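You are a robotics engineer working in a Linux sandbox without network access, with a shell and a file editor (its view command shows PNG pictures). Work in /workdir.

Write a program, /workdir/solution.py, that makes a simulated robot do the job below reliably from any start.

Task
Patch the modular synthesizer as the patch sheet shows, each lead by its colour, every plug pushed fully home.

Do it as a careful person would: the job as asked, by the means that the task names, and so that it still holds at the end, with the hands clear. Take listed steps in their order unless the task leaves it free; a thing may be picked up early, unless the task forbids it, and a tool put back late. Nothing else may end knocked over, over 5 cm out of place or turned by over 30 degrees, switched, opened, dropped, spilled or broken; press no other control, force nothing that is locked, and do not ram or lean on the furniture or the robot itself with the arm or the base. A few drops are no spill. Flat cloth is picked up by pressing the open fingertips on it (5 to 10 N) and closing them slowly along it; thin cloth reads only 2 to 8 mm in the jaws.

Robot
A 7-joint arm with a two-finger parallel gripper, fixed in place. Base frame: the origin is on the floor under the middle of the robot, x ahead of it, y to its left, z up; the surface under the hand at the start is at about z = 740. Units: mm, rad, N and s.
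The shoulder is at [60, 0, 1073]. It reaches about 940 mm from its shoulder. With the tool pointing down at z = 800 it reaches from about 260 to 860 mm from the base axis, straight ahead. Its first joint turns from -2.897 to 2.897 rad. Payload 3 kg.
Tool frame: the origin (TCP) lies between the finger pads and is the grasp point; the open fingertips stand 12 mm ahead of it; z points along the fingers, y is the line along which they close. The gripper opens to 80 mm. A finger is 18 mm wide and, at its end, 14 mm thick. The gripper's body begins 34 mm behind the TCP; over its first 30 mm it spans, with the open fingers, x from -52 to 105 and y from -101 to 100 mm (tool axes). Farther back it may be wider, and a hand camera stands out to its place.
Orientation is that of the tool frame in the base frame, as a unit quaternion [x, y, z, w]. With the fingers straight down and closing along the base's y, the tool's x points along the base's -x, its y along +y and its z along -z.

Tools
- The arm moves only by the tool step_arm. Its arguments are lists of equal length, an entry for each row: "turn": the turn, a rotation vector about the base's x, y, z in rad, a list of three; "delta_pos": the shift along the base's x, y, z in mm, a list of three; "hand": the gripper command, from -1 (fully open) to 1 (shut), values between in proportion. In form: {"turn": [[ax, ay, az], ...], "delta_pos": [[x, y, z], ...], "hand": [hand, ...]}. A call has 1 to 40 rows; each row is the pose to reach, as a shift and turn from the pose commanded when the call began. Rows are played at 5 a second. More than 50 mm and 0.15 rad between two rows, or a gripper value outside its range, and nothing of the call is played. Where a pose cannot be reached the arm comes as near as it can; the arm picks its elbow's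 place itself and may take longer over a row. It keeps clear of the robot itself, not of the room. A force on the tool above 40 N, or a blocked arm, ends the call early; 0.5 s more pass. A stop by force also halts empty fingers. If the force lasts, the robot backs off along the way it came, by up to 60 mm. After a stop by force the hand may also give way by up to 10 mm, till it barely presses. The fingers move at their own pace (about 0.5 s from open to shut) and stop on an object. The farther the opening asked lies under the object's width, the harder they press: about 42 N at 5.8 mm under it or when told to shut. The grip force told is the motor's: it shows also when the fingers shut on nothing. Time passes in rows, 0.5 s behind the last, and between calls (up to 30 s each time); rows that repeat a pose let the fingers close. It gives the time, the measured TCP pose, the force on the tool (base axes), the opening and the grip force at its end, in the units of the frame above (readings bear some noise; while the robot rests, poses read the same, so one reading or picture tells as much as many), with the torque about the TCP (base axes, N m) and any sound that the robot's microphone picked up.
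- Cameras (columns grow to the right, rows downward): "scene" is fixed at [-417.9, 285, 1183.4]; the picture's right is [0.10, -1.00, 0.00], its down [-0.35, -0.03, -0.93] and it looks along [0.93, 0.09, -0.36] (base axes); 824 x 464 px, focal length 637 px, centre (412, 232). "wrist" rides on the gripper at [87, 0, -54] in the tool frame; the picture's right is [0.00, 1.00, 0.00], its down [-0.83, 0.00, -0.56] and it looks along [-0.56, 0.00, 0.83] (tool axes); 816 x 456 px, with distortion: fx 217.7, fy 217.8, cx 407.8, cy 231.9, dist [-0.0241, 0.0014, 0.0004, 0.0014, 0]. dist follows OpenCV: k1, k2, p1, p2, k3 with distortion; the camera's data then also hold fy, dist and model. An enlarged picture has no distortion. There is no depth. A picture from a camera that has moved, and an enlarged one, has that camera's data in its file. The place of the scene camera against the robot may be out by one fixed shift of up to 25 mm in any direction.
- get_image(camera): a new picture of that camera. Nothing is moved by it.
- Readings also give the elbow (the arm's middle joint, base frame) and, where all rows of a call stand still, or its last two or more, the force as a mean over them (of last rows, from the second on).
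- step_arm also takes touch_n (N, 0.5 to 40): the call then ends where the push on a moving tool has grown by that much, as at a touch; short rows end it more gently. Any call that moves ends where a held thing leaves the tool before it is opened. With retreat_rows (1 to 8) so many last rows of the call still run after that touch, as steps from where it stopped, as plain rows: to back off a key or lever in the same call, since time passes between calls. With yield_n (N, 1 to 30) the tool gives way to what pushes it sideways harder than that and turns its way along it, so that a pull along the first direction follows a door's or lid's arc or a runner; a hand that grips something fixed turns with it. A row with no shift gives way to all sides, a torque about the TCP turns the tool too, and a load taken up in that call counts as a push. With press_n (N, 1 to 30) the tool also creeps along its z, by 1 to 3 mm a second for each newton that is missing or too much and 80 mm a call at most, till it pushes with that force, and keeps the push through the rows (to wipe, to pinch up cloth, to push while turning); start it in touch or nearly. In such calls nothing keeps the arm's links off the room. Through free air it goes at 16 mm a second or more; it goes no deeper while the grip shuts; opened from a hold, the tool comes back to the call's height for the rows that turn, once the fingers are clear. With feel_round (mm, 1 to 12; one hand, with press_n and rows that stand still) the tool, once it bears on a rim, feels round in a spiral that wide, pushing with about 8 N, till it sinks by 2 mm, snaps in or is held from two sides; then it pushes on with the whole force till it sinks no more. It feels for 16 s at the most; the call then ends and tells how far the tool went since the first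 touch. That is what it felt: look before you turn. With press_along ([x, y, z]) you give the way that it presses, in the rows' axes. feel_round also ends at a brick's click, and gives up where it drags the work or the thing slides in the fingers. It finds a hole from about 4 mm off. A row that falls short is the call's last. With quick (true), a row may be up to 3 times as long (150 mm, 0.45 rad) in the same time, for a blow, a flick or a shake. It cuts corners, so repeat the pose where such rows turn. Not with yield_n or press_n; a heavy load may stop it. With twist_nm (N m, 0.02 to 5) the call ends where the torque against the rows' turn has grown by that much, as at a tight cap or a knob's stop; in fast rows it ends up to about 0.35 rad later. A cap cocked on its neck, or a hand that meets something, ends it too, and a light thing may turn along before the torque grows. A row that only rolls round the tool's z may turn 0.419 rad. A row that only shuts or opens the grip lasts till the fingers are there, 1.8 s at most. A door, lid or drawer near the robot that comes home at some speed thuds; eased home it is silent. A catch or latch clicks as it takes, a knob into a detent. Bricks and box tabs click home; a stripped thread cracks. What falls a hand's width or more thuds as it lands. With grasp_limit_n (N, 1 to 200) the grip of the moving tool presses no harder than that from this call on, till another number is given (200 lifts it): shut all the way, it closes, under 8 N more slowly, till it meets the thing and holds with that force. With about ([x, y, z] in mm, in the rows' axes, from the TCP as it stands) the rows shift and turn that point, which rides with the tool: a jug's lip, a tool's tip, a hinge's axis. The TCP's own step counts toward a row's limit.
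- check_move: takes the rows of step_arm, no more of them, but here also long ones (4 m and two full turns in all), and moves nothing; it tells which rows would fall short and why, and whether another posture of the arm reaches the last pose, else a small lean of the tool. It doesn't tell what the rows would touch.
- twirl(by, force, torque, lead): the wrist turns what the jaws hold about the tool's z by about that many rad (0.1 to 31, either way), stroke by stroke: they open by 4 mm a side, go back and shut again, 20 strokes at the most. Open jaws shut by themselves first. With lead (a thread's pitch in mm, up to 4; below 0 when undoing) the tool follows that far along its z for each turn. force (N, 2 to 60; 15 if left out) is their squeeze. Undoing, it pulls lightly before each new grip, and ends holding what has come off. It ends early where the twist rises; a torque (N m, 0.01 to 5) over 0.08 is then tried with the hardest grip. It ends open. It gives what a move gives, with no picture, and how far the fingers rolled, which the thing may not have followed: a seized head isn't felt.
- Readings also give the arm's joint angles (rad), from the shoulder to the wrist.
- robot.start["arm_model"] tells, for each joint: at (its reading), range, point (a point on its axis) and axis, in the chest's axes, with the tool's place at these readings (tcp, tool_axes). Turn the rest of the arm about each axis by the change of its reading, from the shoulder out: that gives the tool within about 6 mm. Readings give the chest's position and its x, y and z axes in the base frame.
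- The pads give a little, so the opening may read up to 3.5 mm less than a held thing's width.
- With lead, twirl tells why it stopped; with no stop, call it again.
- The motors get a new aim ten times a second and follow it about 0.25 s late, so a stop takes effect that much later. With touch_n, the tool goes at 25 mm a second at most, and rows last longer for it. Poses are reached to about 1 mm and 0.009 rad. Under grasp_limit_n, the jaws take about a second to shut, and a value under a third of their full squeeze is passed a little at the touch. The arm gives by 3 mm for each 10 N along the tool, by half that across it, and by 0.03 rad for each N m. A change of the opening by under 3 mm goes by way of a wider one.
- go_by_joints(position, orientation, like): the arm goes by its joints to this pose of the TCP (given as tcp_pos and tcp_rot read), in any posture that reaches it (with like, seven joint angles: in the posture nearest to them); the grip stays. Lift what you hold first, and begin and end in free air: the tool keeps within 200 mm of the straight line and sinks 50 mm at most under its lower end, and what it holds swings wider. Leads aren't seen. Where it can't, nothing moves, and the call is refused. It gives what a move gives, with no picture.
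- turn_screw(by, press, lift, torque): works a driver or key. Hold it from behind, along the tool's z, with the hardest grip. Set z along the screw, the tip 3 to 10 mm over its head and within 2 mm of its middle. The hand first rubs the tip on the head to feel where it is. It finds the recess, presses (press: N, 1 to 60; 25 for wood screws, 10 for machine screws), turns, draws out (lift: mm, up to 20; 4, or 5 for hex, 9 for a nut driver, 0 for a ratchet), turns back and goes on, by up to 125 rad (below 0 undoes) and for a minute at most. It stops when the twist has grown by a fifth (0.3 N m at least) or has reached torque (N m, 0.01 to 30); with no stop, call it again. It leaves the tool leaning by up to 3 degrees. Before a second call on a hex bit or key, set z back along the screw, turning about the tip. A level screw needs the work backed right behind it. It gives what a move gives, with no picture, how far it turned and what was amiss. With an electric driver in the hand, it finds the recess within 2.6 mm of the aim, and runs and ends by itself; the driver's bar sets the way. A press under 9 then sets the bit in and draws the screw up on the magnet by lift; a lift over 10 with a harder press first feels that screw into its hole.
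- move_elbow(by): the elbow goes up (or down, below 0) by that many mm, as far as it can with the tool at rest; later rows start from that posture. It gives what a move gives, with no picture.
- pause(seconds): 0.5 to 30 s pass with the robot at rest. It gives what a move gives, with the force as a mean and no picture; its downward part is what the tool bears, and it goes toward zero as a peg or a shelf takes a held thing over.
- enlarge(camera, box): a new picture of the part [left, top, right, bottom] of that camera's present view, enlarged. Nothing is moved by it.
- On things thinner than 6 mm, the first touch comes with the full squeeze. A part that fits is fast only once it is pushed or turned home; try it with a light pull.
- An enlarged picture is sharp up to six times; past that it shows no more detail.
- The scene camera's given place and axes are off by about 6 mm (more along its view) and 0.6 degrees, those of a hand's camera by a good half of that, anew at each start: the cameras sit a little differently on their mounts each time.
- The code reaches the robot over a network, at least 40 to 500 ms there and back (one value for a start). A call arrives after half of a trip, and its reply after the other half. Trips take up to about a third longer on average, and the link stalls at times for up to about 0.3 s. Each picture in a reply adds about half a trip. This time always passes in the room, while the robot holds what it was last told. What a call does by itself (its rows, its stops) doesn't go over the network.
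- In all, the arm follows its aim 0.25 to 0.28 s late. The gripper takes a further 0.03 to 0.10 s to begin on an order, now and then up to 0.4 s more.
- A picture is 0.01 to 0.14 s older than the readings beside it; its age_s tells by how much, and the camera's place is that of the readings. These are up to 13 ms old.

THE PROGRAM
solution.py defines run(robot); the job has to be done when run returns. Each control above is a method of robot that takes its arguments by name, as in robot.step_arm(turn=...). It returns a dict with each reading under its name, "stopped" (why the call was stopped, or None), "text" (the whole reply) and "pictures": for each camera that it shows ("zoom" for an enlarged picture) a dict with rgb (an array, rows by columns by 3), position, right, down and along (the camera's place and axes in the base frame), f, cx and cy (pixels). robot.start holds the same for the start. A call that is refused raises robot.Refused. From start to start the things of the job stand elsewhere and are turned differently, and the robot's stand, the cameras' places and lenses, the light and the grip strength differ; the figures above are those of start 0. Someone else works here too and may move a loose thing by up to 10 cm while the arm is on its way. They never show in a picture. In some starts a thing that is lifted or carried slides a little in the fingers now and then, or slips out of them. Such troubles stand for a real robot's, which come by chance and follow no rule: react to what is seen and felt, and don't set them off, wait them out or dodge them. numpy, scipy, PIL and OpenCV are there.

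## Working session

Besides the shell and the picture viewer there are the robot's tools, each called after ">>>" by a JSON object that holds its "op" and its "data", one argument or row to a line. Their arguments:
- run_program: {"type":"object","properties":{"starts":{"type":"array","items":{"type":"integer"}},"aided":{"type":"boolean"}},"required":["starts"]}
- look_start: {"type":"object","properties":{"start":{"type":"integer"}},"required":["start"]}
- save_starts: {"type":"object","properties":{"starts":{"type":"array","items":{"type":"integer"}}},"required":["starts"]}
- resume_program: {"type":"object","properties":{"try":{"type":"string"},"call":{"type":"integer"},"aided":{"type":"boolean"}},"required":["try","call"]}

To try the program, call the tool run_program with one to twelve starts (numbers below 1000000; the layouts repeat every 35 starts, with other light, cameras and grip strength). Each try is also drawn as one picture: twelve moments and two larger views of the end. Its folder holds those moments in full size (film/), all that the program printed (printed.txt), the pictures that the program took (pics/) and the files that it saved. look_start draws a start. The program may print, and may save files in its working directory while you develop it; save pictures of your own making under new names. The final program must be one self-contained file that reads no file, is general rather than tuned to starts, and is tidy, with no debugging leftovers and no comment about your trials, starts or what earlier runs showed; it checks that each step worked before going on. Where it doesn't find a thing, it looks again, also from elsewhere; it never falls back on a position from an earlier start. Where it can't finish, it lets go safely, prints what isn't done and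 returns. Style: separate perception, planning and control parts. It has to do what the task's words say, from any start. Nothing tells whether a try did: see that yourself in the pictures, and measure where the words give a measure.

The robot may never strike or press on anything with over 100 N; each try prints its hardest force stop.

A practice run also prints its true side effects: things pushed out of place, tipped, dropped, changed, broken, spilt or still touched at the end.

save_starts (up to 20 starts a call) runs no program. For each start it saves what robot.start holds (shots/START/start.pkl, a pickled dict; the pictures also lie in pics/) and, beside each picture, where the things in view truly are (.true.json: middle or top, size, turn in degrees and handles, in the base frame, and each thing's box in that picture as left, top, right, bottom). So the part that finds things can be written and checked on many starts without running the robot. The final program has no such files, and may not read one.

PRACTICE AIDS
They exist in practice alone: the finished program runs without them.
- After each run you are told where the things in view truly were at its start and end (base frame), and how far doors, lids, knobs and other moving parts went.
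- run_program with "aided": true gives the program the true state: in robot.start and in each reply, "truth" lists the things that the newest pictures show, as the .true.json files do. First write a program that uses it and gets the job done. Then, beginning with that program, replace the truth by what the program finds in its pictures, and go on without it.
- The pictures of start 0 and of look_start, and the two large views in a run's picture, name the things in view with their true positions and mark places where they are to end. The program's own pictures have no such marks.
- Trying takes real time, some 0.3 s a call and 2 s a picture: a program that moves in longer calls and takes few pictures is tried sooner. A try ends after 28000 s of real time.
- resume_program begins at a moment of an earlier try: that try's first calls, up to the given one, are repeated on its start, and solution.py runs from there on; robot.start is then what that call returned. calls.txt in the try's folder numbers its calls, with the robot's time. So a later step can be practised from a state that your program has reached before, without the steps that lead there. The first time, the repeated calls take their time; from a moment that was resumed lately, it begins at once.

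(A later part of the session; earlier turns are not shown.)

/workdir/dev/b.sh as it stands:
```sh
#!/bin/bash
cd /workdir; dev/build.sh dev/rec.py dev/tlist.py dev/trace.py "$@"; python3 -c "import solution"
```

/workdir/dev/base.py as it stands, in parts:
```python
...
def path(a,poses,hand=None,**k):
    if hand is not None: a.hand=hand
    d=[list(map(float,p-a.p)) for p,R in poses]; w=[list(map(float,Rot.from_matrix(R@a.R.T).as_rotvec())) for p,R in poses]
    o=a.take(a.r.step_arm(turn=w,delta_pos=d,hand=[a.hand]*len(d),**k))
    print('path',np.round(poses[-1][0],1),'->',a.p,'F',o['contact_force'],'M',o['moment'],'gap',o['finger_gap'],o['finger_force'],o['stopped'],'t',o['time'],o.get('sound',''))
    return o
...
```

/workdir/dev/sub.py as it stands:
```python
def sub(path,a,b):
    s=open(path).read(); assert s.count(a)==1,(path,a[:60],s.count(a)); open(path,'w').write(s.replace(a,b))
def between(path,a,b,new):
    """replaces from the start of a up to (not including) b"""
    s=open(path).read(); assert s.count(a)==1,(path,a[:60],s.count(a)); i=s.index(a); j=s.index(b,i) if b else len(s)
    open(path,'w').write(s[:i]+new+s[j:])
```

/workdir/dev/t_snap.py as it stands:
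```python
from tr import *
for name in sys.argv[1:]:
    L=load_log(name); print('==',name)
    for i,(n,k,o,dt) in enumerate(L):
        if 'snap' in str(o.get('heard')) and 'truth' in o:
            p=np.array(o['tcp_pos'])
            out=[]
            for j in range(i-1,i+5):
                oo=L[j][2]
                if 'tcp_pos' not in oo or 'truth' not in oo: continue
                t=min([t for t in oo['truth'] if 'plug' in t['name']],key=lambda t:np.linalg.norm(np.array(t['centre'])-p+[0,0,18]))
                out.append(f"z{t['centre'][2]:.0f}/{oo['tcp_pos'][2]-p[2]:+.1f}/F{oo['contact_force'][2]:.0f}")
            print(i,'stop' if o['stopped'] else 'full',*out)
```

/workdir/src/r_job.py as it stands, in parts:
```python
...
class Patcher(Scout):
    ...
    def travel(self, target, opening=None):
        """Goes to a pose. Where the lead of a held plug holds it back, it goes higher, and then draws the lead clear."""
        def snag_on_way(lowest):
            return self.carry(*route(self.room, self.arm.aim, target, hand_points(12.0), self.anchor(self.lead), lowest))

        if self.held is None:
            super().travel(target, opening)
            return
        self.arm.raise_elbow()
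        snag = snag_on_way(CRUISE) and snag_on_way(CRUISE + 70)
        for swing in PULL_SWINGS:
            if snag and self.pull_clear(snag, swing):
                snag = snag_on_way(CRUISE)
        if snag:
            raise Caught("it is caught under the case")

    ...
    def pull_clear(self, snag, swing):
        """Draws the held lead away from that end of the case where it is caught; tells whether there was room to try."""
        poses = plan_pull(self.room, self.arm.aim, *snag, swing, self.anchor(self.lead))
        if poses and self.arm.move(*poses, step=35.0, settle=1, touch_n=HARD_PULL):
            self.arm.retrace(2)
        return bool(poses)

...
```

```bash
cd /workdir; cat src/p_arm.py src/p_eye.py src/q_scout.py
```

```text
# ======================================================================================
# Control: the arm and its cameras
# ======================================================================================


class Setback(Exception):
    """A step did not work; the job goes on from a fresh look."""


class Lost(Setback):
    """A lead is nowhere to be got at."""


class Caught(Setback):
    """The lead of the held plug does not come free."""


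class Arm:
    """Moves the tool to poses of the base frame and keeps the newest readings."""

    def __init__(self, robot):
        self.robot = robot
        self.heard = set()                  # "snap": a plug went home; "pop": one came out
        self.note(robot.start)
        self.aim = self.pose
        self.trail = [self.aim]             # the rows that the last stopped call had played
        self.opening = 0.0 if self.reading["finger_force"] > 3 else self.gap

    def note(self, reading):
        self.reading = reading
        self.pose = Pose(np.array(reading["tcp_pos"], float), Rotation.from_quat(reading["tcp_rot"]).as_matrix())
        self.gap = reading["finger_gap"]
        self.force = np.array(reading["contact_force"], float)
        self.heard.update(sound for sound in ("snap", "pop") if sound in str(reading.get("heard")))

    def rows(self, poses):
        return dict(turn=[turn_between(self.aim.R, pose.R).tolist() for pose in poses],
                    delta_pos=[(pose.p - self.aim.p).tolist() for pose in poses],
                    hand=[float(np.clip(1 - self.opening / 40, -1, 1))] * len(poses))

    def call(self, control, **arguments):
        try:
            self.note(control(**arguments))
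        except self.robot.Refused as refusal:
            raise Setback(f"a move was refused: {refusal}") from None

    def play(self, poses, **options):
        """Plays poses as rows. Gives None if all were played, else why the robot stopped."""
        trail = [self.aim]
        for first in range(0, len(poses), 40):
            part = poses[first:first + 40]
            self.call(self.robot.step_arm, **self.rows(part), **options)
            if self.reading["stopped"] or "out of reach" in self.reading["text"]:
                self.trail = trail + played_part([self.aim] + part, self.pose)
                self.aim = self.trail[-1] if self.reading["stopped"] else self.pose
                return self.reading["stopped"] or "a pose is out of reach"
            trail, self.aim = trail + part, part[-1]
        return None

    def move(self, *targets, step=45.0, spin=0.14, settle=0, opening=None, **options):
        """Goes through the targets along straight lines, in rows of at most `step` and `spin`."""
        if opening is not None:
            self.opening = opening
        poses = interpolate([self.aim, *targets], step, spin)
        return self.play(poses + poses[-1:] * settle, **options)

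    def go(self, *targets, **options):
        """A move that has to be played to its end."""
        stopped = self.move(*targets, **options)
        if stopped:
            raise Setback(f"the arm was stopped: {stopped}")

    def shift(self, by, **options):
        self.go(self.aim.shifted(by), **options)

    def retrace(self, rows=None):
        """Goes back along the way of the last stopped call, by so many rows or all of them."""
        self.go(*self.trail[-2::-1][:rows])

    def set_grip(self, opening, **options):
        self.opening = opening
        self.play([self.aim], **options)

    def elbow_aside(self):
        """How far the elbow has swung out of the upright plane through the shoulder and the wrist."""
        normal = unit(np.cross(UP, self.pose.out(WRIST_PLACE) - SHOULDER))
        return abs((self.reading["elbow"] - SHOULDER) @ normal)

    def raise_elbow(self):
        """Keeps the elbow from drifting to one side, where the arm would run into its joints' limits."""
        if self.elbow_aside() > 90.0:
            self.call(self.robot.move_elbow, by=150.0)

    def contorted(self):
        """Whether the upper arm is twisted or the elbow swung so far that the arm may get stuck."""
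        return abs(self.reading["joint angles"][2]) > 1.3 or self.elbow_aside() > 140.0

    def go_home(self):
        """Goes up, and by the joints back to the posture of the start."""
        start = self.robot.start
        home = start["tcp_pos"] + UP * 60
        self.move(self.aim.shifted(UP * max(0.0, home[2] - self.aim.p[2])))
        self.call(self.robot.go_by_joints, position=home.tolist(), orientation=list(start["tcp_rot"]), like=list(start["joint angles"]))
        self.aim = self.pose


def played_part(path, pose):
    """The rows of a path that a call has played before it stopped at `pose`, and where it left the commanded pose."""
    fine = [(row, each) for row in range(1, len(path)) for each in (path[row - 1], *interpolate(path[row - 1:row + 1], 0.5, 0.004))]
    misses = [np.linalg.norm(each.p - pose.p) + 100 * np.linalg.norm(each.R - pose.R) for _, each in fine]
    row, nearest = fine[int(np.argmin(misses))]
    return path[1:row] + [nearest if min(misses) < 4 else pose]


class Camera:
    """The hand camera."""

    def __init__(self, arm):
        self.arm = arm
        self.mount = np.zeros(6)
        self.lens = View(arm.robot.start["pictures"]["wrist"])
        self.in_tool = Pose(arm.pose.into(self.lens.stated.p), arm.pose.R.T @ self.lens.stated.R)

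    def picture(self):
        return View(self.arm.robot.get_image(camera="wrist")["pictures"]["wrist"], self.mount)

    def close_up(self, points, margin=8):
        """An enlarged picture that holds these points."""
        self.lens.stated = Pose(self.arm.pose.out(self.in_tool.p), self.arm.pose.R @ self.in_tool.R)
        self.lens.set_mount(self.mount)
        pixels = np.clip(self.lens.project(np.reshape(points, (-1, 3))), 0, self.lens.size)
        low, high = pixels.min(0) - margin, pixels.max(0) + margin
        size = self.lens.size * np.clip(np.max((high - low) / self.lens.size), 1 / 6, 1.0)
        corner = np.clip((low + high - size) / 2, 0, self.lens.size - size)
        box = [int(edge) for edge in (*corner, *(corner + size))]
        return View(self.arm.robot.enlarge(camera="wrist", box=box)["pictures"]["zoom"], self.mount)

    def tool_of(self, view):
        """The tool's pose when a picture was taken, as the camera's own place gives it."""
        return Pose.placing(self.in_tool.p, view.stated.p, view.stated.R @ self.in_tool.R.T)


# ======================================================================================
# Control: looking around
# ======================================================================================


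class Scout:
    """Takes the hand about the table, and keeps what its camera has found there."""

    def __init__(self, robot):
        self.arm = Arm(robot)
        self.camera = Camera(self.arm)
        self.room = self.gains = None
        self.patch = {}                     # colour: its two jacks
        self.sightings = {}                 # colour: where its loose plugs were last seen, and their axes
        self.overview = []                  # the newest wide pictures of the table

    def travel(self, target, opening=None):
        """Goes to a pose by way of free air."""
        self.arm.raise_elbow()
        if self.arm.contorted():
            self.arm.go_home()
        points = hand_points(max(self.arm.gap, opening or 0.0))
        self.arm.go(*route(self.room, self.arm.aim, target, points), step=35.0, settle=1, opening=opening)

    def in_front(self, x, y=-70.0, z=200.0):
        """The pose at this place of the panel's frame from which the camera looks towards the back."""
        return Pose(self.room.panel.out([x, y, z]), axes(-UP, -self.room.panel.R[:, 1]))

    # ---- the survey ------------------------------------------------------------------

    def survey(self):
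        """Finds the synthesizer, calibrates the hand camera on it, reads the sheet and maps the obstacles."""
        panel = self.seek_panel()
        for height in (0.0, 35.0, 70.0):
            top, sides, close_ups = self.look_around(panel, height)
            panel, mount, miss = calibrate(close_ups, panel)
            if miss < 0.2:
                break
        else:
            raise Setback("the synthesizer's jacks cannot be made out")
        self.camera.mount = mount
        for view in [top, *close_ups, *itertools.chain(*sides)]:
            view.set_mount(mount)
        self.gains = white_gains(close_ups[0], panel)
        self.overview = [top] + [views[0] for views in sides]
        self.room = Room(panel, self.study_sheet(panel), find_brink(self.overview, panel))
        self.room.add_surfaces(np.vstack([surface_points(first, others) for first, *others in sides]))
        for colour in self.patch:
            self.note_sightings(colour)

    def seek_panel(self):
        """The panel's rough pose, from the first pictures or, failing that, from further ones."""
        start = self.arm.aim
        around = np.r_[start.p[:2], TABLE_GUESS + PANEL_HEIGHT]
        pictures = self.arm.robot.start["pictures"]
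        views = itertools.chain((View(pictures[name]) for name in ("wrist", "scene")), self.sweep(start))
        for view in views:
            score, panel = find_panel(view, around, 600.0)
            if score > 0.7:
                self.arm.go(Pose(panel.out([0, -70, 210]), axes(-UP, -panel.R[:, 1])), settle=1, opening=80.0)
                score, panel = find_panel(self.camera.picture(), np.r_[panel.p[:2], around[2]], 150.0)
                if score > 0.7:
                    return flat_pose(*panel.p[:2], around[2], yaw_of(panel))
        raise Setback("no synthesizer is to be seen")

    def sweep(self, start):
        for swing in (0.0, 0.6, -0.6):
            R = turn(UP * swing)
            self.arm.go(Pose(R @ start.p + UP * 80, R @ start.R), settle=1)
            yield self.camera.picture()

    def look_around(self, panel, height):
        """Pictures of the panel and of the table to both its sides: (from the top, sides, close-ups)."""
        across, back = panel.R[:, 0], panel.R[:, 1]
        self.arm.go(Pose(panel.out([0, -70, 180 + height]), axes(-UP, -back)), settle=1)
        top, sides, close_ups = self.camera.picture(), [], [self.camera.close_up(panel.out(JACKS), 20)]
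        for side in (1, -1):
            R = axes(-UP + 0.22 * side * across, -side * across)
            sides.append([])
            for y, z in ((-10, 170), (-55, 170), (-10, 215)):
                self.arm.go(Pose(panel.out([side * (120 - height / 2), y, z + height]), R), settle=1)
                if not sides[-1]:
                    close_ups.append(self.camera.close_up(panel.out(JACKS[side * JACKS[:, 0] > 40]), 30))
                sides[-1].append(self.camera.picture())
        return top, sides, close_ups

    def study_sheet(self, panel):
        """Reads the patch, from as many places as it takes, and gives the sheet's pose."""
        back = panel.R[:, 1]
        corners = panel.out([[x, y, z] for x in (-270, 270) for y, z in ((110, -PANEL_HEIGHT), (280, 190))])
        for x, y, z in ((0, -70, 270), (-70, -90, 300), (70, -90, 300), (0, -130, 330)):
            self.arm.move(Pose(panel.out([x, y, z]), axes(-UP + 0.65 * back, -back)), settle=1)
            view = self.camera.close_up(corners)
            foot = find_sheet(view, self.gains, panel)
            self.patch = read_sheet(view, self.gains, foot) or {}
            if self.patch:
                return foot
        raise Setback("the patch sheet cannot be read")

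    # ---- keeping track of the synthesizer --------------------------------------------

    def follow_panel(self, view, reach=5.0):
        """Brings the panel's pose up to date from a picture; tells whether that showed it where it was."""
        panel = track_panel(view, self.room.panel, reach)
        self.room.panel = panel or self.room.panel
        return panel is not None

    def look_at_jacks(self, place, count):
        """A close picture of the jacks nearest to a place of the panel's frame."""
        near = JACKS[np.argsort(np.linalg.norm(JACKS - place, axis=1))[:count]]
        return self.camera.close_up(self.room.panel.out(near[:, None] + lattice((-14, 14), (-14, 14), (0,))))

    def overlook(self):
        """Goes up over the synthesizer, and finds it anew unless most of its free jacks show where they were."""
        room = self.room
        self.travel(self.in_front(np.clip(room.panel.into(self.arm.aim.p)[0], -90, 90)))
        view = self.look_at_jacks(np.zeros(3), len(JACKS))
        if len(jack_pixels(view, room.panel, 3.0)[0]) < 0.7 * (len(JACKS) - len(room.plugged)):
            score, rough = find_panel(self.camera.picture(), room.panel.p, 160.0)
            if score > 0.45:
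                room.panel = flat_pose(*rough.p[:2], room.panel.p[2], yaw_of(rough))
            view = self.look_at_jacks(np.zeros(3), len(JACKS))
            self.follow_panel(view, 12.0)
        if not self.follow_panel(view):
            raise Setback("the synthesizer is not where it was")

    # ---- finding leads ---------------------------------------------------------------

    def shade(self, view, *colours):
        """A view's map of these leads' colours, without the marks on the sheet."""
        shade = np.max([colour_map(view.rgb, self.gains, colour) for colour in colours], axis=0)
        for low, high in (((-200, 10), (-140, 140)), ((-195, 150), (195, 260))):
            points = sheet_face(self.room.sheet).out(lattice(*np.linspace(low, high, 6).T, (0,)))
            pixels = view.project(points)[view.pose.into(points)[:, 2] > 30]
            if len(pixels) > 2:
                cv2.fillConvexPoly(shade, cv2.convexHull(pixels.astype(np.int32)), 0.0)
        return shade

    def jacks_done(self, colour):
        return [jack for jack in self.patch[colour] if jack in self.room.plugged]

    def anchor(self, colour):
        """Where a lead's cable leaves the plug that is in already, or None."""
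        return next((self.room.panel.out(JACKS[jack] + UP * (PLUG_LENGTH - PIN_LENGTH)) for jack in self.jacks_done(colour)), None)

    def loose_seeds(self, colour, views, shades, around, reach, heights):
        """Points where a loose plug of this lead may have its middle."""
        seeds, anchor = colour_seeds(views, shades, self.room.table, around, reach, heights), self.anchor(colour)
        if anchor is not None:
            seeds = seeds[np.linalg.norm(seeds - anchor, axis=1) < LEAD_LENGTH - PLUG_LENGTH]
        return seeds[self.room.distance(seeds) > 0] if len(seeds) else seeds

    def note_sightings(self, colour):
        """Keeps the places where the wide pictures hint at loose plugs of a colour."""
        shades = [self.shade(view, colour) for view in self.overview]
        seeds = self.loose_seeds(colour, self.overview, shades, self.room.panel.p, 540.0, (5.5, 20.0, 57.5))
        self.sightings[colour] = []
        while len(seeds) and len(self.sightings[colour]) < 3:
            near = np.linalg.norm(seeds - seeds[0], axis=1) < 75
            self.sightings[colour].append((seeds[near].mean(0), None))
            seeds = seeds[~near]

    def take_overview(self):
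        places = sorted((-150, 0, 150), key=lambda x: x * np.sign(-self.room.panel.into(self.arm.aim.p)[0] or 1))
        self.overview = []
        for x in places:
            self.travel(self.in_front(x), LOOKING_OPENING)
            self.overview.append(self.camera.picture())

    def places_to_look(self, colour, jack, thorough):
        """Where a lead's loose plugs were seen, then where fresh pictures hint at them, then all round the case."""
        mouth = self.room.panel.out(JACKS[jack])
        yield from sorted(self.sightings[colour][:2], key=lambda place: np.linalg.norm(place[0] - mouth))
        self.take_overview()
        self.note_sightings(colour)
        yield from list(self.sightings[colour])
        if thorough:
            ring = np.array([[-240, 100], [-240, -60], [-90, -120], [90, -120], [240, -60], [240, 100], [-90, 70], [90, 70]])
            for x, y in sorted(ring, key=lambda place: np.linalg.norm(place - JACKS[jack, :2])):
                yield self.room.panel.out([x, y, BARREL_RADIUS - PANEL_HEIGHT]), None

    def look_for_plugs(self, colour, target, axis):
        """The loose plugs of a lead near a place, measured in two close pictures, and those pictures."""
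        room, views = self.room, []
        for pose in viewpoints(room, target, self.arm.aim, room.outward(target) if axis is None else axis):
            self.travel(pose, LOOKING_OPENING)
            views.append(self.camera.close_up(target + lattice((-105, 105), (-105, 105), (0,)) @ pose.R.T))
        if not views:
            return [], views
        shades = [self.shade(view, colour) for view in views]
        heights = (5.5, 10.0, 15.0, 21.0, 28.0, 35.0, 43.0, 50.0, 57.5, 64.0)
        seeds = self.loose_seeds(colour, views, shades, target, 190.0, heights)[:1200]
        plugs = [measure_loose(views, shades, plug, room.floor(plug.middle)) for plug in spot_plugs(views, shades, seeds, room.floor)]
        plugs = [plug for plug in plugs if plug.support > 0.45 and room.distance(plug.at(np.linspace(16, 40, 7))).min() > 0]
        return sorted(plugs, key=lambda plug: -plug.support), views

    def clutter(self, plug, views):
        """What lies about a loose plug in its pictures."""
        shades, floor = [without(view, self.shade(view, *COLOURS), plug) for view in views], self.room.floor(plug.middle)
        seeds = colour_seeds(views, shades, floor, plug.middle, 65.0, (5.5, 10.0))[:400]
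        others = [measure_loose(views, shades, other, floor) for other in spot_plugs(views, shades, seeds, self.room.floor)]
        return Clutter(lead_points(views, shades, floor, plug.middle, 55.0, (2.0, 6.0, 11.0, 17.0), 1.5),
                       [other for other in others if other.support > 0.3])

    # ---- checking the patch ----------------------------------------------------------

    def inspect(self):
        """The plugged jacks that are not in order, with how far the barrel stands off the panel; None where the jack is empty."""
        room, gaps, empty = self.room, {jack: [] for jack in self.room.plugged}, set()
        self.arm.heard.discard("pop")
        places = ((-90, -110, 0.0), (90, -110, 0.0), (0, -110, 0.0), (-190, -70, -0.8), (190, -70, 0.8), (-90, -40, -1.3), (90, -40, 1.3))
        for x, y, swing in places:
            if all(seen and min(seen) <= HOME_GAP for seen in gaps.values()):
                break
            pose = self.in_front(x, y, 165.0)
            self.travel(Pose(pose.p, turn(UP * swing) @ pose.R), LOOKING_OPENING)
            view = self.look_at_jacks(np.array([x, 0.0, 0.0]), len(JACKS))
            self.follow_panel(view)
            empty.update(jack_pixels(view, room.panel, 2.0)[0].tolist())
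            shades = {colour: colour_map(view.rgb, self.gains, colour) for colour in self.patch}
            for jack, seen in gaps.items():
                gap = seated_gap(view, shades[room.plugged[jack]], room.panel.out(JACKS[jack]))
                seen.extend([] if gap is None else [gap])
        return {jack: min(seen, default=None) for jack, seen in gaps.items() if (min(seen) > HOME_GAP if seen else jack in empty)}
```

```bash
cd /workdir; cat src/a_geom.py src/e_room.py; cat dev/s.py; cat dev/rec.py dev/tlist.py dev/trace.py
```

```text
"""Patches a modular synthesizer as its patch sheet shows.

Each plug is picked up from above, stood upright in a light grip by rolling its tip against the
synthesizer's case, and pushed into its jack under the eye of the hand camera.
Lengths are in mm, angles in rad and forces in N; places are in the robot's base frame.
"""
import contextlib
import itertools
from collections import Counter
from dataclasses import dataclass

import cv2
import numpy as np
from scipy import ndimage
from scipy.optimize import least_squares, minimize
from scipy.spatial import cKDTree
from scipy.spatial.transform import Rotation

# ======================================================================================
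# The things and the hand
# ======================================================================================

UP = np.array([0.0, 0.0, 1.0])
TABLE_GUESS = 740.0
SHOULDER = np.array([60.0, 0.0, 1073.0])
ROLL_RANGE = (-2.0, 3.57)
FINGER_END = 12.0
CAMERA_PLACE, WRIST_PLACE = np.array([87.0, 0.0, -54.0]), np.array([0.0, 0.0, -207.0])

# Lead colours: hue and its half range in degrees, and the least saturation.
COLOURS = {"blue": (221.0, 22.0, 0.38), "red": (2.0, 11.0, 0.42), "green": (128.0, 35.0, 0.27),
           "orange": (25.0, 11.0, 0.55), "purple": (276.0, 26.0, 0.26)}

# Plug: distances from its tip, and radii.
PIN_LENGTH, PLUG_MIDDLE, BARREL_END, PLUG_LENGTH = 14.0, 27.0, 40.0, 50.0
PIN_RADIUS, BARREL_RADIUS, TAIL_RADII, CABLE_RADIUS = 1.75, 5.45, (3.8, 2.6), 2.1
CREASES = ((BARREL_END, 3.8, 0.9), (PLUG_LENGTH, 2.0, 0.5))     # the dark joints at both ends of the tail: place, radius, width

# Synthesizer, in its own frame: x along the modules, y to the back, z up from the panel.
MODULES, ROWS = 5, 3
MODULE_PITCH = 66.04
MODULE_SHADES = (0.75, 0.3, 0.72, 0.66, 0.3)
PANEL_HALF_DEPTH = 64.25
ROW_PLACES = ((-17.0, 12.0), (17.0, -16.0), (-17.0, -44.0))
JACKS = np.array([[(m - 2) * MODULE_PITCH + x, y, 0.0] for m in range(MODULES) for x, y in ROW_PLACES])
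CASE_HALF = np.array([179.0, 73.0])
CASE_FRONT, PANEL_HEIGHT, CASE_HEIGHT = 69.0, 52.0, 56.0
KNOB_STRIP = ([-160.0, 27.0, 0.0], [160.0, 43.0, 5.0])

# Patch sheet, in its own frame: x along its foot, y up its slope. Its diagram is the panel, enlarged.
SHEET_SIZE, SHEET_SLOPE, SHEET_STAND = (420.0, 306.0), np.radians(60.0), 200.0
SHEET_JACKS = 1.18 * JACKS + [0.0, 218.4, 0.0]
SHEET_BARS = np.array([[-170.0, 127.0 - 25.55 * line, 0.0] for line in range(5)])

# Handling.
CRUISE = 150.0                              # the tool's height over the panel between places
LOOKING_OPENING, RELEASE_OPENING = 22.0, 20.0
GRIP_PLACES = (34.5, 28.0, 22.0)            # where the pads may pinch a plug, from its tip; the best first
GRIP_WIDTHS = (22.0, 18.0)                  # how far the jaws may be open as they come down round it
DEEPEST_PINCH = 11.2                        # how near the fingers' end its axis may lie, as the tool's z
UPRIGHT_TIP = 41.0                          # how far the tip of a plug taken upright is ahead of the tool
RUN_UP = 22.0                               # how far the open fingers go sideways to come onto or off a standing plug
SEATING_PUSH = 5.5                          # how far the arm is aimed past a plug's seat; it gives by that at about 16 N
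HOME_GAP = 2.5                              # how far a barrel that is home may seem to stand off the panel
LIGHT_GRIP, HARD_GRIP = 6.0, 200.0
TAUT = 3.5                                  # the pull at which a lead counts as held back
FIRM_PULL, HARD_PULL = 7.0, 11.0            # the most that leaves the case at rest: upwards, and along its length
PULL_SWINGS = np.radians([0, 0, 10, 25, 40])    # how far round the case's corner a caught lead is pulled, try by try
ROLL_START, ROLL_END = np.radians([12.0, 85.0])
SLACK_REACH = 270.0                         # how far apart a lead's ends can be without pulling
LEAD_LENGTH = 450.0                         # from tip to tip
HANGING_LENGTH = 350.0                      # from the hand that holds one plug upright down to the other's tip
EASY_GRASP = 1.5                            # the cost up to which a grasp is taken without looking for another
HARD_GRASP = 3.0                            # the cost above which a lead is laid out afresh instead

# ======================================================================================
# Geometry
# ======================================================================================


def unit(v):
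    v = np.asarray(v, float)
    return v / max(np.linalg.norm(v), 1e-9)


def level(v):
    """The horizontal direction of v."""
    return unit([v[0], v[1], 0.0])


def heading(angle):
    return np.array([np.cos(angle), np.sin(angle), 0.0])


def turn(vector):
    return Rotation.from_rotvec(vector).as_matrix()


def turn_between(start, end):
    return Rotation.from_matrix(end @ start.T).as_rotvec()


def angle_between(a, b):
    return float(np.arccos(np.clip(unit(a) @ unit(b), -1.0, 1.0)))


def axes(z, x):
    """The rotation whose z axis is z and whose x axis is as near to x as can be."""
    z = unit(z)
    x = unit(x - z * (x @ z))
    return np.column_stack([x, np.cross(z, x), z])


@dataclass
class Pose:
    p: np.ndarray
    R: np.ndarray

    def out(self, local):
        """Base coordinates of points given in this frame."""
        return np.asarray(local, float) @ self.R.T + self.p

    def into(self, points):
        """This frame's coordinates of points given in the base frame."""
        return (np.asarray(points, float) - self.p) @ self.R

    def shifted(self, by):
        return Pose(self.p + by, self.R)

    def at_height(self, z):
        return Pose(np.r_[self.p[:2], z], self.R)

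    @staticmethod
    def placing(local, at, R):
        """The pose with axes R that puts its point `local` at `at`."""
        return Pose(at - R @ np.asarray(local, float), R)


def wrist_roll(pose):
    """How far the tool is turned from having its camera towards the shoulder, within the wrist's range."""
    return lean_and_yaw(pose)[2] - np.pi - bearing(pose.p)


def bearing(point):
    return float(np.arctan2(point[1] - SHOULDER[1], point[0] - SHOULDER[0]))


def lean_and_yaw(pose):
    """A tool pose's lean from straight down (a level rotation vector) and its unwound yaw."""
    normal = np.cross(-UP, pose.R[:, 2])
    lean = unit(normal) * angle_between(-UP, pose.R[:, 2])
    x = turn(-lean) @ pose.R[:, 0]
    cut = bearing(pose.p) + sum(ROLL_RANGE) / 2
    return np.array([lean[0], lean[1], cut + (np.arctan2(x[1], x[0]) - cut) % (2 * np.pi)])


def interpolate(poses, step, spin):
    """Rows along straight lines through the poses, turning the way that the wrist allows."""
    rows = []
    for start, end in zip(poses, poses[1:]):
        first, last = lean_and_yaw(start), lean_and_yaw(end)
        shift, change = end.p - start.p, last - first
        count = int(max(1, np.ceil(np.linalg.norm(shift) / step), np.ceil(np.linalg.norm(change) / spin)))
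        for k in range(1, count + 1):
            *lean, yaw = first + change * k / count
            rows.append(Pose(start.p + shift * k / count, turn([*lean, 0.0]) @ axes(-UP, heading(yaw))))
    return rows


# ======================================================================================
# Perception: what else stands around
# ======================================================================================


def surface_points(reference, others):
    """Points of the surfaces in a picture, matched in pictures from a few centimetres beside it."""
    lens = np.array([[reference.focal[0], 0, reference.centre[0]], [0, reference.focal[1], reference.centre[1]], [0, 0, 1]])
    size = tuple(int(n) for n in reference.size)

    def detail(view):
        shades = np.log(grey(cv2.undistort(view.rgb, lens, view.dist)) + 20)
        return cv2.GaussianBlur(shades, (0, 0), 0.8) - cv2.GaussianBlur(shades, (0, 0), 3.0)

    def mean(image):
        return cv2.blur(image, (9, 9))

    own = detail(reference)
    energy = mean(own * own) + 1e-5
    nearness = np.linspace(0.0, 1 / 170, 80)
    scores = np.ones((len(nearness),) + own.shape, np.float32) * 2
    for other in others:
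        theirs = detail(other)
        R, shift = other.pose.R.T @ reference.pose.R, other.pose.into(reference.pose.p)
        for layer, near in zip(scores, nearness):
            warp = lens @ (R + near * np.outer(shift, UP)) @ np.linalg.inv(lens)
            moved = cv2.warpPerspective(theirs, warp, size, flags=cv2.INTER_LINEAR | cv2.WARP_INVERSE_MAP)
            np.minimum(layer, mean(own * moved) / np.sqrt(energy * (mean(moved * moved) + 1e-5)), out=layer)
    best = scores.argmax(0)
    rows, cols = np.nonzero((scores.max(0) > 0.75) & (best > 8) & (best < len(nearness) - 1))
    best, curves = best[rows, cols], scores[:, rows, cols]
    three = [np.take_along_axis(curves, best[None] + k, 0)[0] for k in (-1, 0, 1)]
    rivals = np.where(np.abs(np.arange(len(nearness))[:, None] - best) > 4, curves, -1).max(0)
    depth = 1 / ((best + peak_offset(three)) * nearness[1])
    rays = np.column_stack([cols, rows, np.ones_like(cols)]) @ np.linalg.inv(lens).T
    return reference.pose.out(rays * depth[:, None])[three[1] - rivals > 0.2]


def obstacle_columns(points, table):
    """Points that fill the space under clusters of surface points. Tall ones count as walls, without gaps."""
    cell = 6.0
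    points = points[(points[:, 2] > table + 22) & (points[:, 2] < table + 260)]
    for radius, least in ((12.0, 25), (50.0, 150)):
        points = points[cKDTree(points).query_ball_point(points, radius, return_length=True) >= least]
    cells, members, counts = np.unique(np.round(points[:, :2] / cell), axis=0, return_inverse=True, return_counts=True)
    tops = [(place * cell, np.percentile(points[members.ravel() == index, 2], 75))
            for index, place in enumerate(cells) if counts[index] >= 4]
    posts = np.reshape([place for place, top in tops if top > table + 100], (-1, 2))
    posts = posts[np.unique(np.round(posts / 30), axis=0, return_index=True)[1]]
    spans = [np.linspace(posts[first], posts[second], 40) for first, second in cKDTree(posts).query_pairs(240.0)]
    tops += [(place * cell, np.inf) for place in np.unique(np.round(np.reshape(spans, (-1, 2)) / cell), axis=0)]
    columns = [[*place, height] for place, top in tops
               for height in np.arange(top if top < table + 130 else table + 450, table, -cell)]
    return np.array(columns + [[1e5] * 3])


def find_brink(views, panel):
    """A frame on the table's front edge, with y across the table: the line where an even surface ends most clearly."""
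    table = Pose(panel.out([0.0, -230.0, -PANEL_HEIGHT]), panel.R)
    grid, steps = plane_grid(table, 400.0, 240.0, 2.0), []
    for view in views:
        plan = cv2.GaussianBlur(np.log(view.sample(view.rgb, grid).astype(np.float32) + 10), (0, 0), 1.0)
        change = np.tanh(np.linalg.norm(np.roll(plan, 2, axis=0) - np.roll(plan, -2, axis=0), axis=-1) / 0.2)
        shown = ndimage.minimum_filter(view.shows(view.project(grid), 3), 11)
        steps.append((change - np.roll(change, -6, axis=0)) * shown)
    step, columns = np.max(steps, axis=0).astype(np.float32), np.arange(0.0, grid.shape[1], 4.0)
    offsets, yaws, _ = lattice(np.arange(-120.0, 100.0, 2.0), np.radians(np.arange(-30.0, 30.1, 0.5)), (0,)).T
    rows = (240.0 + offsets[:, None]) / 2 + np.outer(np.tan(yaws), columns - 200)
    best = np.argmax(pick(step, np.stack(np.broadcast_arrays(columns, rows), -1)).sum(1))
    return Pose(table.out([0.0, offsets[best], 0.0]), panel.R @ turn(UP * yaws[best]))
"""compact account of runs"""
from tr import *
import re
PATCH={'blue':(0,3),'red':(5,6),'green':(1,9),'orange':(8,12),'purple':(11,13)}
for name in sys.argv[1:]:
    T=[{k:back(v) for k,v in t.items()} for t in pickle.load(open(f'/workdir/runs/{name}/trace.pkl','rb'))]
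    lines=[l for l in open(f'/workdir/runs/{name}/printed.txt').read().split('\n') if l.strip()]
    out=[];cur=[];lastc=None
    for l in lines:
        m=re.match(r'#(\d+) t(\d+) (\w+) ?(.*?) ?-> (.*)',l)
        if l.startswith(("  ","Traceback")): continue
        if not m: cur.append('<<'+l[:110]+'>>'); continue
        n,t,fn,args,res=m.groups(); exc=res.startswith('EXC')
        if fn=='plan_grasp': lastc=res[2:].split(',')[0] if res[0]=='G' else 'None'; 
        if fn=='plan_grasp' and cur and cur[-1].startswith(('L','c','None')): cur.append(lastc) if cur[-1]!=lastc else None
        elif fn=='look_for_plugs': cur.append('L'+(','.join(re.findall(r's(0\.\d\d|1\.00)',res)) or ('!' if exc else '-')))
        elif fn=='close_on': cur.append(f'grip#{n}'+'!'*exc)
        elif fn=='stand_upright': cur.append('roll'+'!'*exc)
        elif fn=='line_up':
            h=re.search(r'held P\[.*?\]\[(.*?),.*?s(\d\.\d\d)',res); cur.append(f"up({args.split()[-1]},{float(h.group(1)):.1f},{h.group(2)})"+'!'*exc if h else 'up?')
        elif fn=='find_hole':
            cur.append(f'IN#{n}t{t}' if res.startswith('True') else f'miss#{n}')
            if res.startswith('True'): out.append(' '.join(cur)); cur=[]
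        elif fn=='plan_laying': cur.append('place'+res[1:].split(']')[0].rsplit(',',1)[0]+']')
        elif fn in('calibrate','plan_grasp'): pass
        elif fn=='inspect': cur.append('inspect'+res[:40])
        else: cur.append(fn+f'#{n}'+'!'*exc)
    print('==',name); print('\n'.join(out+[' '.join(cur)]))
    L=load_log(name); odd=[]
    for i,(n,k,o,dt) in enumerate(L):
        h=str(o.get('heard')); tx=o.get('text','')
        if 'thud' in h or 'crack' in h: odd.append(f'{i}:{h}')
        if 'pop' in h and k.get('touch_n')!=25.0: odd.append(f'{i}:POP')
        if 'limit at 40' in tx: odd.append(f'{i}:40N')
        if 'left the tool' in tx: odd.append(f'{i}:left')
        if 'out of reach' in tx and n=='step_arm': odd.append(f'{i}:reach')
        if n in('go_by_joints','move_elbow'): odd.append(f'{i}:{n[:6]}')
    print('odd:',*odd)


import pickle as _pk, time as _tm
class Recorder:
    def __init__(s,robot):
        s._r=robot; s.start=robot.start; s.Refused=robot.Refused; s.log=[]; s.trace=[]; s.calls=0; s.t0=_tm.time(); s._add('start',{},robot.start,0)
    def _add(s,name,k,o,dt):
        o=dict(o)
        if 'pictures' in o: o['pictures']={c:{**p,'rgb':cv2.imencode('.png',p['rgb'])[1]} for c,p in o['pictures'].items()}
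        s.log.append((name,k,o,dt))
    def __getattr__(s,name):
        def f(**k):
            if s.log[-1][2].get('time',0)>s.log[0][2]['time']+2400: raise TimeoutError('dev limit')
            s.calls+=1; t=_tm.time(); o=getattr(s._r,name)(**k); s._add(name,k,o,_tm.time()-t); return o
        return f
    def save(s):
        [_pk.dump(s.log[k:k+100],open('log_%02d.pkl'%(k//100),'wb')) for k in range(0,len(s.log),100)]; _pk.dump(s.trace,open('trace.pkl','wb')); print('real time %.0f s, calls %d'%(_tm.time()-s.t0,len(s.log)))

def fmt(a): return np.array2string(np.asarray(a,float),precision=1,suppress_small=True,separator=',').replace(' ','')
def rep(arm,tag,P=None):
    o=arm.reading; extra=[l for l in o['text'].split('\n') if l.split(':')[0] not in('time','tcp_pos','tcp_rot','contact_force','moment','finger_gap','finger_force','joint angles','elbow','chest position','chest axes',"joints allow a turn about the tool's z of")]
    print(tag,o['time'],fmt(arm.pose.p if P is None else P.into(arm.pose.p)),'e',fmt(arm.pose.p-arm.aim.p),'F',fmt(arm.force),'gap',arm.gap,o['finger_force'],[e[:150] for e in extra])
def tru(o,name):
    print('    ',[(t['centre'],t['yaw'],t['tilt'],t['foot_top_z']) for t in o.get('truth',[]) if name in t['name'] and 'yaw' in t])
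def recorded(f):
    def run(robot):
        robot=Recorder(robot)
        try: f(robot)
        finally: robot.save()
    return run


_TRACE_F=['calibrate','spot_plugs','measure_loose','plan_grasp','plan_roll','measure_held','plan_laying']
_TRACE_M=['survey','seek_panel','look_for_plugs','find_grasp','lower_round','close_on','carry','pull_clear','leave_plug','stand_upright','line_up','press_home','plug_in','overlook','inspect','unplug','find_hole','sweep_round','look_at_held','lay_out','put_down']
_QUIET=['lower_round','look_at_held','press_home','spot_plugs','measure_loose','measure_held','plug_in','seek_panel','survey','find_grasp','plan_roll']


import functools as _ft, copy as _cp, traceback as _tb
_REC=[None]
def _plain(v):
    if isinstance(v,Plug): return ('Plug',v.tip.copy(),v.axis.copy(),v.support)
    if isinstance(v,Pose): return ('Pose',v.p.copy(),v.R.copy())
    if isinstance(v,Grasp): return ('Grasp',_plain(v.pose),v.opening,_plain(v.held),v.grounded,v.cost)
    if isinstance(v,View): return ('View',getattr(v,'idx',None))
    if isinstance(v,(list,tuple)): return [_plain(x) for x in v]
    if isinstance(v,np.ndarray): return v.copy() if v.size<200 else None
    if isinstance(v,dict): return dict(v)
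    if isinstance(v,(int,float,str,bool,np.floating,np.integer)): return v
    return None
def _short(v,P=None):
    if isinstance(v,Plug): return f"P{fmt(v.tip if np.abs(v.tip).max()<200 or P is None else P.into(v.tip))}{np.round(v.axis if np.abs(v.tip).max()<200 or P is None else v.axis@P.R,2).tolist()}s{v.support:.2f}".replace(' ','').replace('s0.00','').replace('-0.0,','0,').replace('0.0,','0,')
    if isinstance(v,Grasp): return f"G(c{v.cost:.1f},o{v.opening:.0f},roll{np.degrees(v.pose.R[2,1]):.0f},pitch{np.degrees(v.pose.R[2,0]):.0f},{_short(v.held)})"
    if isinstance(v,Pose): return fmt(P.into(v.p)) if P else fmt(v.p)
    if isinstance(v,(list,tuple)): return '['+' '.join(_short(x,P) for x in v if not isinstance(x,View))+']'
    if isinstance(v,np.ndarray): return fmt(v) if v.size<10 else '#'
    if isinstance(v,(float,np.floating)): return '%.2f'%v
    if isinstance(v,dict): return str(v)
    return str(v) if v is None or isinstance(v,(int,str,np.integer)) else ''
_JOB=[None]
def _wrap(f,name,method):
    @_ft.wraps(f)
    def g(*a,**k):
        if method: _JOB[0]=a[0]
        J=_JOB[0]; n0=len(_REC[0].log); res='EXC'
        try:
            res=f(*a,**k); return res
        finally:
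            P=J.room.panel if J and J.room else None
            st=dict(name=name,n0=n0,n1=len(_REC[0].log),args=_plain(a[1:] if method else a),res=_plain(res),held=_plain(J.held) if J else None,panel=_plain(P),mount=J.camera.mount.copy(),gains=J.gains,plugged=dict(J.room.plugged) if P else {},sheet=_plain(J.room.sheet) if P else None,aim=_plain(J.arm.aim),opening=J.arm.opening,others=J.room.others.data if P and name=='survey' else None,sightings=_cp.deepcopy(J.sightings),lead=J.lead,failed=_plain(J.failed),brink=_plain(J.room.brink) if P else None)
            _REC[0].trace.append(st)
            if name not in _QUIET and not (name=='carry' and res is None) and not (name=='leave_plug' and len(_REC[0].log)-n0==2): print(f"#{_REC[0].calls} t{J.arm.reading['time']:.0f} {name}",*([J.lead] if name in ('line_up','close_on','unplug') else []),*[x for x in a if isinstance(x,(str,int,np.integer))],'->',_short(res,P),*(['| held',_short(J.held),'gap',J.arm.gap,'F',fmt(J.arm.force)] if method and J.held else []))
    return g
for _n in _TRACE_F: globals()[_n]=_wrap(globals()[_n],_n,False)
for _n in _TRACE_M: setattr(Patcher,_n,_wrap(getattr(Patcher,_n),_n,True))
_vi=View.__init__
def _vinit(s,picture,mount=None):
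    _vi(s,picture,mount); s.idx=len(_REC[0].log)-1
View.__init__=_vinit
_run=run
def run(robot):
    robot=Recorder(robot); _REC[0]=robot
    try: _run(robot)
    finally:
        robot.save()
        J=_JOB[0]; print('\n'*1000+' '*3000); print('RESULT',len(J.room.plugged) if J and J.room else None,'t',J.arm.reading['time'])
```

View /workdir/v/x.png

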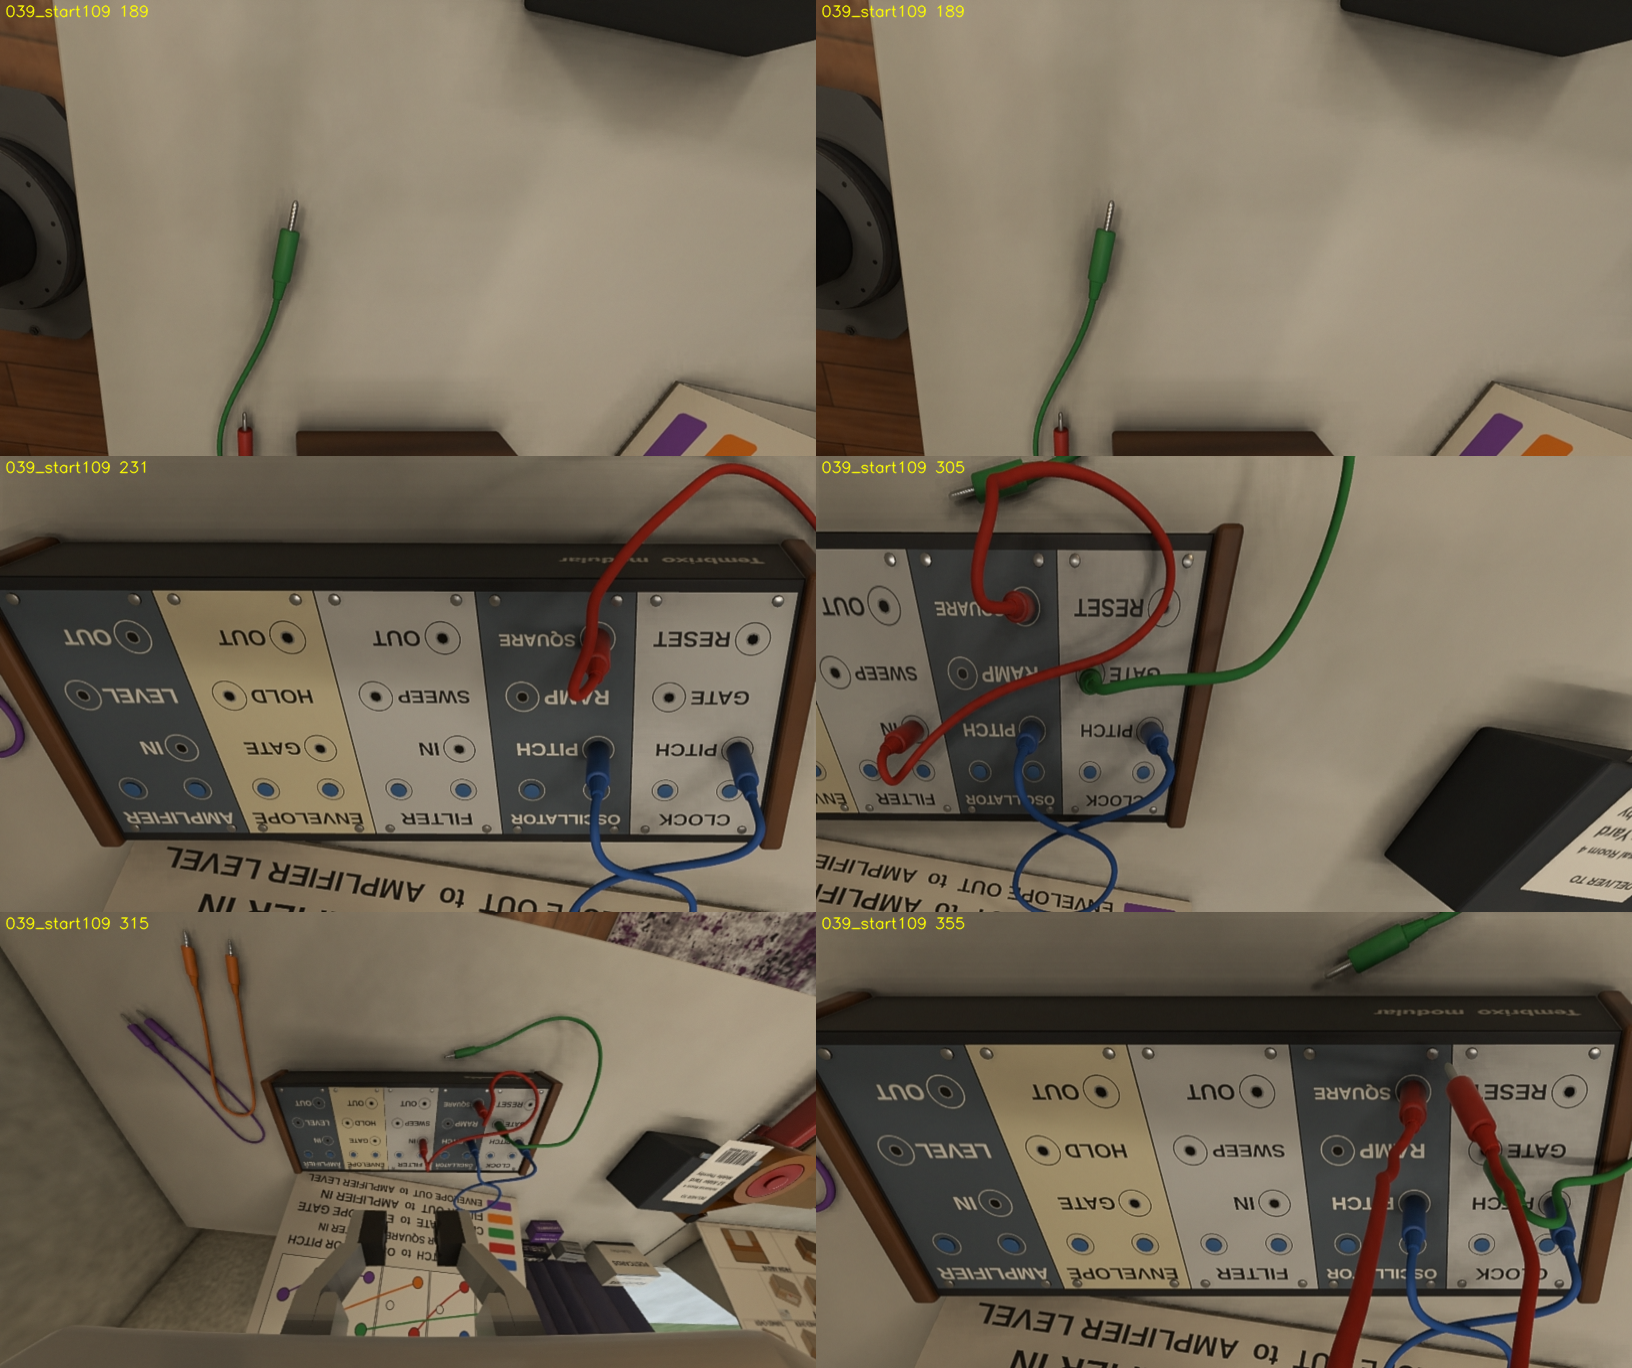

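```bash
cd /workdir; python3 dev/s.py 039_start109 | cut -c1-1200 | sed -E 's/ roll up\([^)]*\) IN#[0-9]+t/ →t/'; python3 dev/t_snap.py 039_start109 | head -30
```

```text
== 039_start109
L0.87,0.85 c0.4 c1.3 c0.4 grip#31 →t105
L0.93 c1.7 grip#67 →t195
L0.86,0.85 c2.0 c0.8 grip#96 →t274
L- L- place[-302.,-30.] unplug#140 lay_out#143 up(5,0.1,0.89) IN#152t385
L0.88 c8.3 place[-302.,-30.] unplug#172 lay_out#175 up(5,-0.1,0.91) IN#182t476
L0.48 c4.9 c5.4 grip#197 roll roll carry#221 carry#224 pull_clear#224 pull_clear#224 pull_clear#224 pull_clear#224 pull_clear#224 roll! <<The red lead: it is caught under the case.>> place[-302.,-30.] put_down#228 overlook#231 L0.84,0.46 c3.2 grip#241 →t731
L0.88 c0.2 grip#272 →t815
L- L- L0.81 None place[-296.1,-106.9] unplug#322 carry#325 pull_clear#325 carry#328 pull_clear#328 carry#331 pull_clear#331 carry#334 pull_clear#334 carry#337 pull_clear#337 lay_out#337 carry#340 carry#343 pull_clear#343 pull_clear#343 pull_clear#343 pull_clear#343 pull_clear#343 <<The green lead: it is caught under the case.>> place[-296.1,-106.9] carry#346 carry#349 pull_clear#349 pull_clear#349 pull_clear#349 pull_clear#349 pull_clear#349 put_down#352 overlook#355 inspect{6: None} L0.90,0.81 c2.5 c5.9 c2.4 grip#379 →t1070
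L0.84 None place[-296.1,-106.9] unplug#419 lay_out#422 up(1,0.0,0.80) IN#429t1170
L0.90 c0.3 grip#444 →t1258
L0.93,0.92 c0.0 grip#473 →t1340
L0.79 c2.2 c2.5 grip#511 →t1441
overlook#533 up(8,-0.2,0.59) sweep_round#539 IN#541t1481
overlook#549 up(8,-0.2,0.59) sweep_round#555 IN#557t1524
up(8,-0.1,0.46) IN#571t1552
<<The orange lead: the plug is not upright in the jaws.>> place[327.,-0.] put_down#581 overlook#584 L0.96 c2.3 grip#594 →t1676
L0.80,0.76 c1.8 c0.8 c0.9 grip#624 →t1753
L0.81 c0.2 grip#659 →t1841
inspect{} L0.84 c1.2 grip#702 →t1946
inspect{} <<The patch is done.>> <<real time 3169 s, calls 731>> <<RESULT 10 t 1975.8>>
odd: 39:move_e 354:POP 602:move_e
== 039_start109
47 stop z808/+4.8/F10 z803/+0.0/F1 z803/-0.1/F13 z803/-0.1/F5 z803/+0.0/F0 z803/+98.6/F0
82 stop z809/+5.7/F6 z803/+0.0/F0 z803/-0.1/F11 z803/-0.1/F3 z803/-0.9/F2 z803/+98.5/F0
111 stop z807/+4.4/F9 z803/+0.0/F1 z803/-0.1/F15 z803/-0.1/F2 z803/-1.0/F1 z803/+99.0/F-0
153 stop z808/+4.9/F8 z803/+0.0/F3 z803/-0.1/F12 z803/-0.1/F3 z803/-0.2/F-1 z803/+98.4/F1
183 stop z808/+5.6/F8 z803/+0.0/F0 z803/+0.0/F14 z803/+0.0/F3 z803/-1.1/F-1 z803/+98.7/F-0
258 stop z808/+6.1/F6 z803/+0.0/F0 z803/-0.1/F11 z803/-0.1/F3 z803/+0.0/F-1 z803/+98.6/F-1
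289 stop z808/+5.2/F7 z803/+0.0/F1 z803/-0.1/F11 z803/-0.1/F1 z803/+0.4/F1 z803/+98.0/F1
394 stop z808/+9.8/F7 z803/+0.0/F2 z803/+0.0/F10 z803/+0.0/F3 z803/-0.9/F0 z803/+97.8/F-0
430 stop z808/+5.5/F9 z803/+0.0/F-2 z803/-0.1/F10 z803/-0.1/F3 z803/+0.0/F-0 z803/+98.5/F0
459 stop z808/+4.8/F8 z803/+0.0/F1 z803/-0.1/F12 z803/-0.1/F1 z803/-1.0/F1 z803/+99.3/F0
491 full z805/+3.8/F-3 z803/+0.0/F18 z803/+0.0/F8 z803/+0.0/F-2 z803/+0.3/F-0 z803/+101.4/F0
610 stop z808/+4.5/F8 z803/+0.0/F1 z803/+0.0/F10 z803/+0.0/F3 z803/-1.0/F1 z803/+99.3/F1
639 stop z808/+6.4/F6 z803/+0.0/F-2 z803/-0.1/F8 z803/-0.1/F-0 z803/-0.1/F0 z803/+99.1/F1
674 stop z808/+5.9/F6 z803/+0.0/F1 z803/+0.0/F14 z803/+0.0/F4 z803/-1.2/F0 z803/+99.0/F0
717 stop z808/+7.9/F8 z803/+0.0/F-0 z803/+0.0/F8 z803/+0.0/F1 z803/+1.1/F0 z803/+100.5/F-0
```

```bash
cd /workdir; cp -r src dev/src_1945; python3 - <<'P'
import sys; sys.path.insert(0,'dev')
from sub import sub
sub('src/a_geom.py',"""SEATING_PUSH = 5.5                          # how far the arm is aimed past a plug's seat; it gives by that at about 16 N""",
"""SEATING_PUSH = 7.0                          # how far the arm is aimed past a plug's seat; it gives by that at about 15 N""")
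sub('src/r_job.py',"""                return
            self.pull_clear(snag, swing)

    def put_down""","""                return
            if not self.pull_clear(snag, swing) and swing > 0:
                return

    def put_down""")
P
dev/b.sh; python3 dev/unused.py
```

```text
2027 lines; longest 143 ; >130: 18
```

```bash
cd /workdir; python3 - <<'P'
import sys; sys.path.insert(0,'dev')
from sub import sub
sub('src/r_job.py',"if not self.pull_clear(snag, swing) and swing > 0:","if not self.pull_clear(snag, swing):")
P
dev/b.sh
```

```text
(no output)
```

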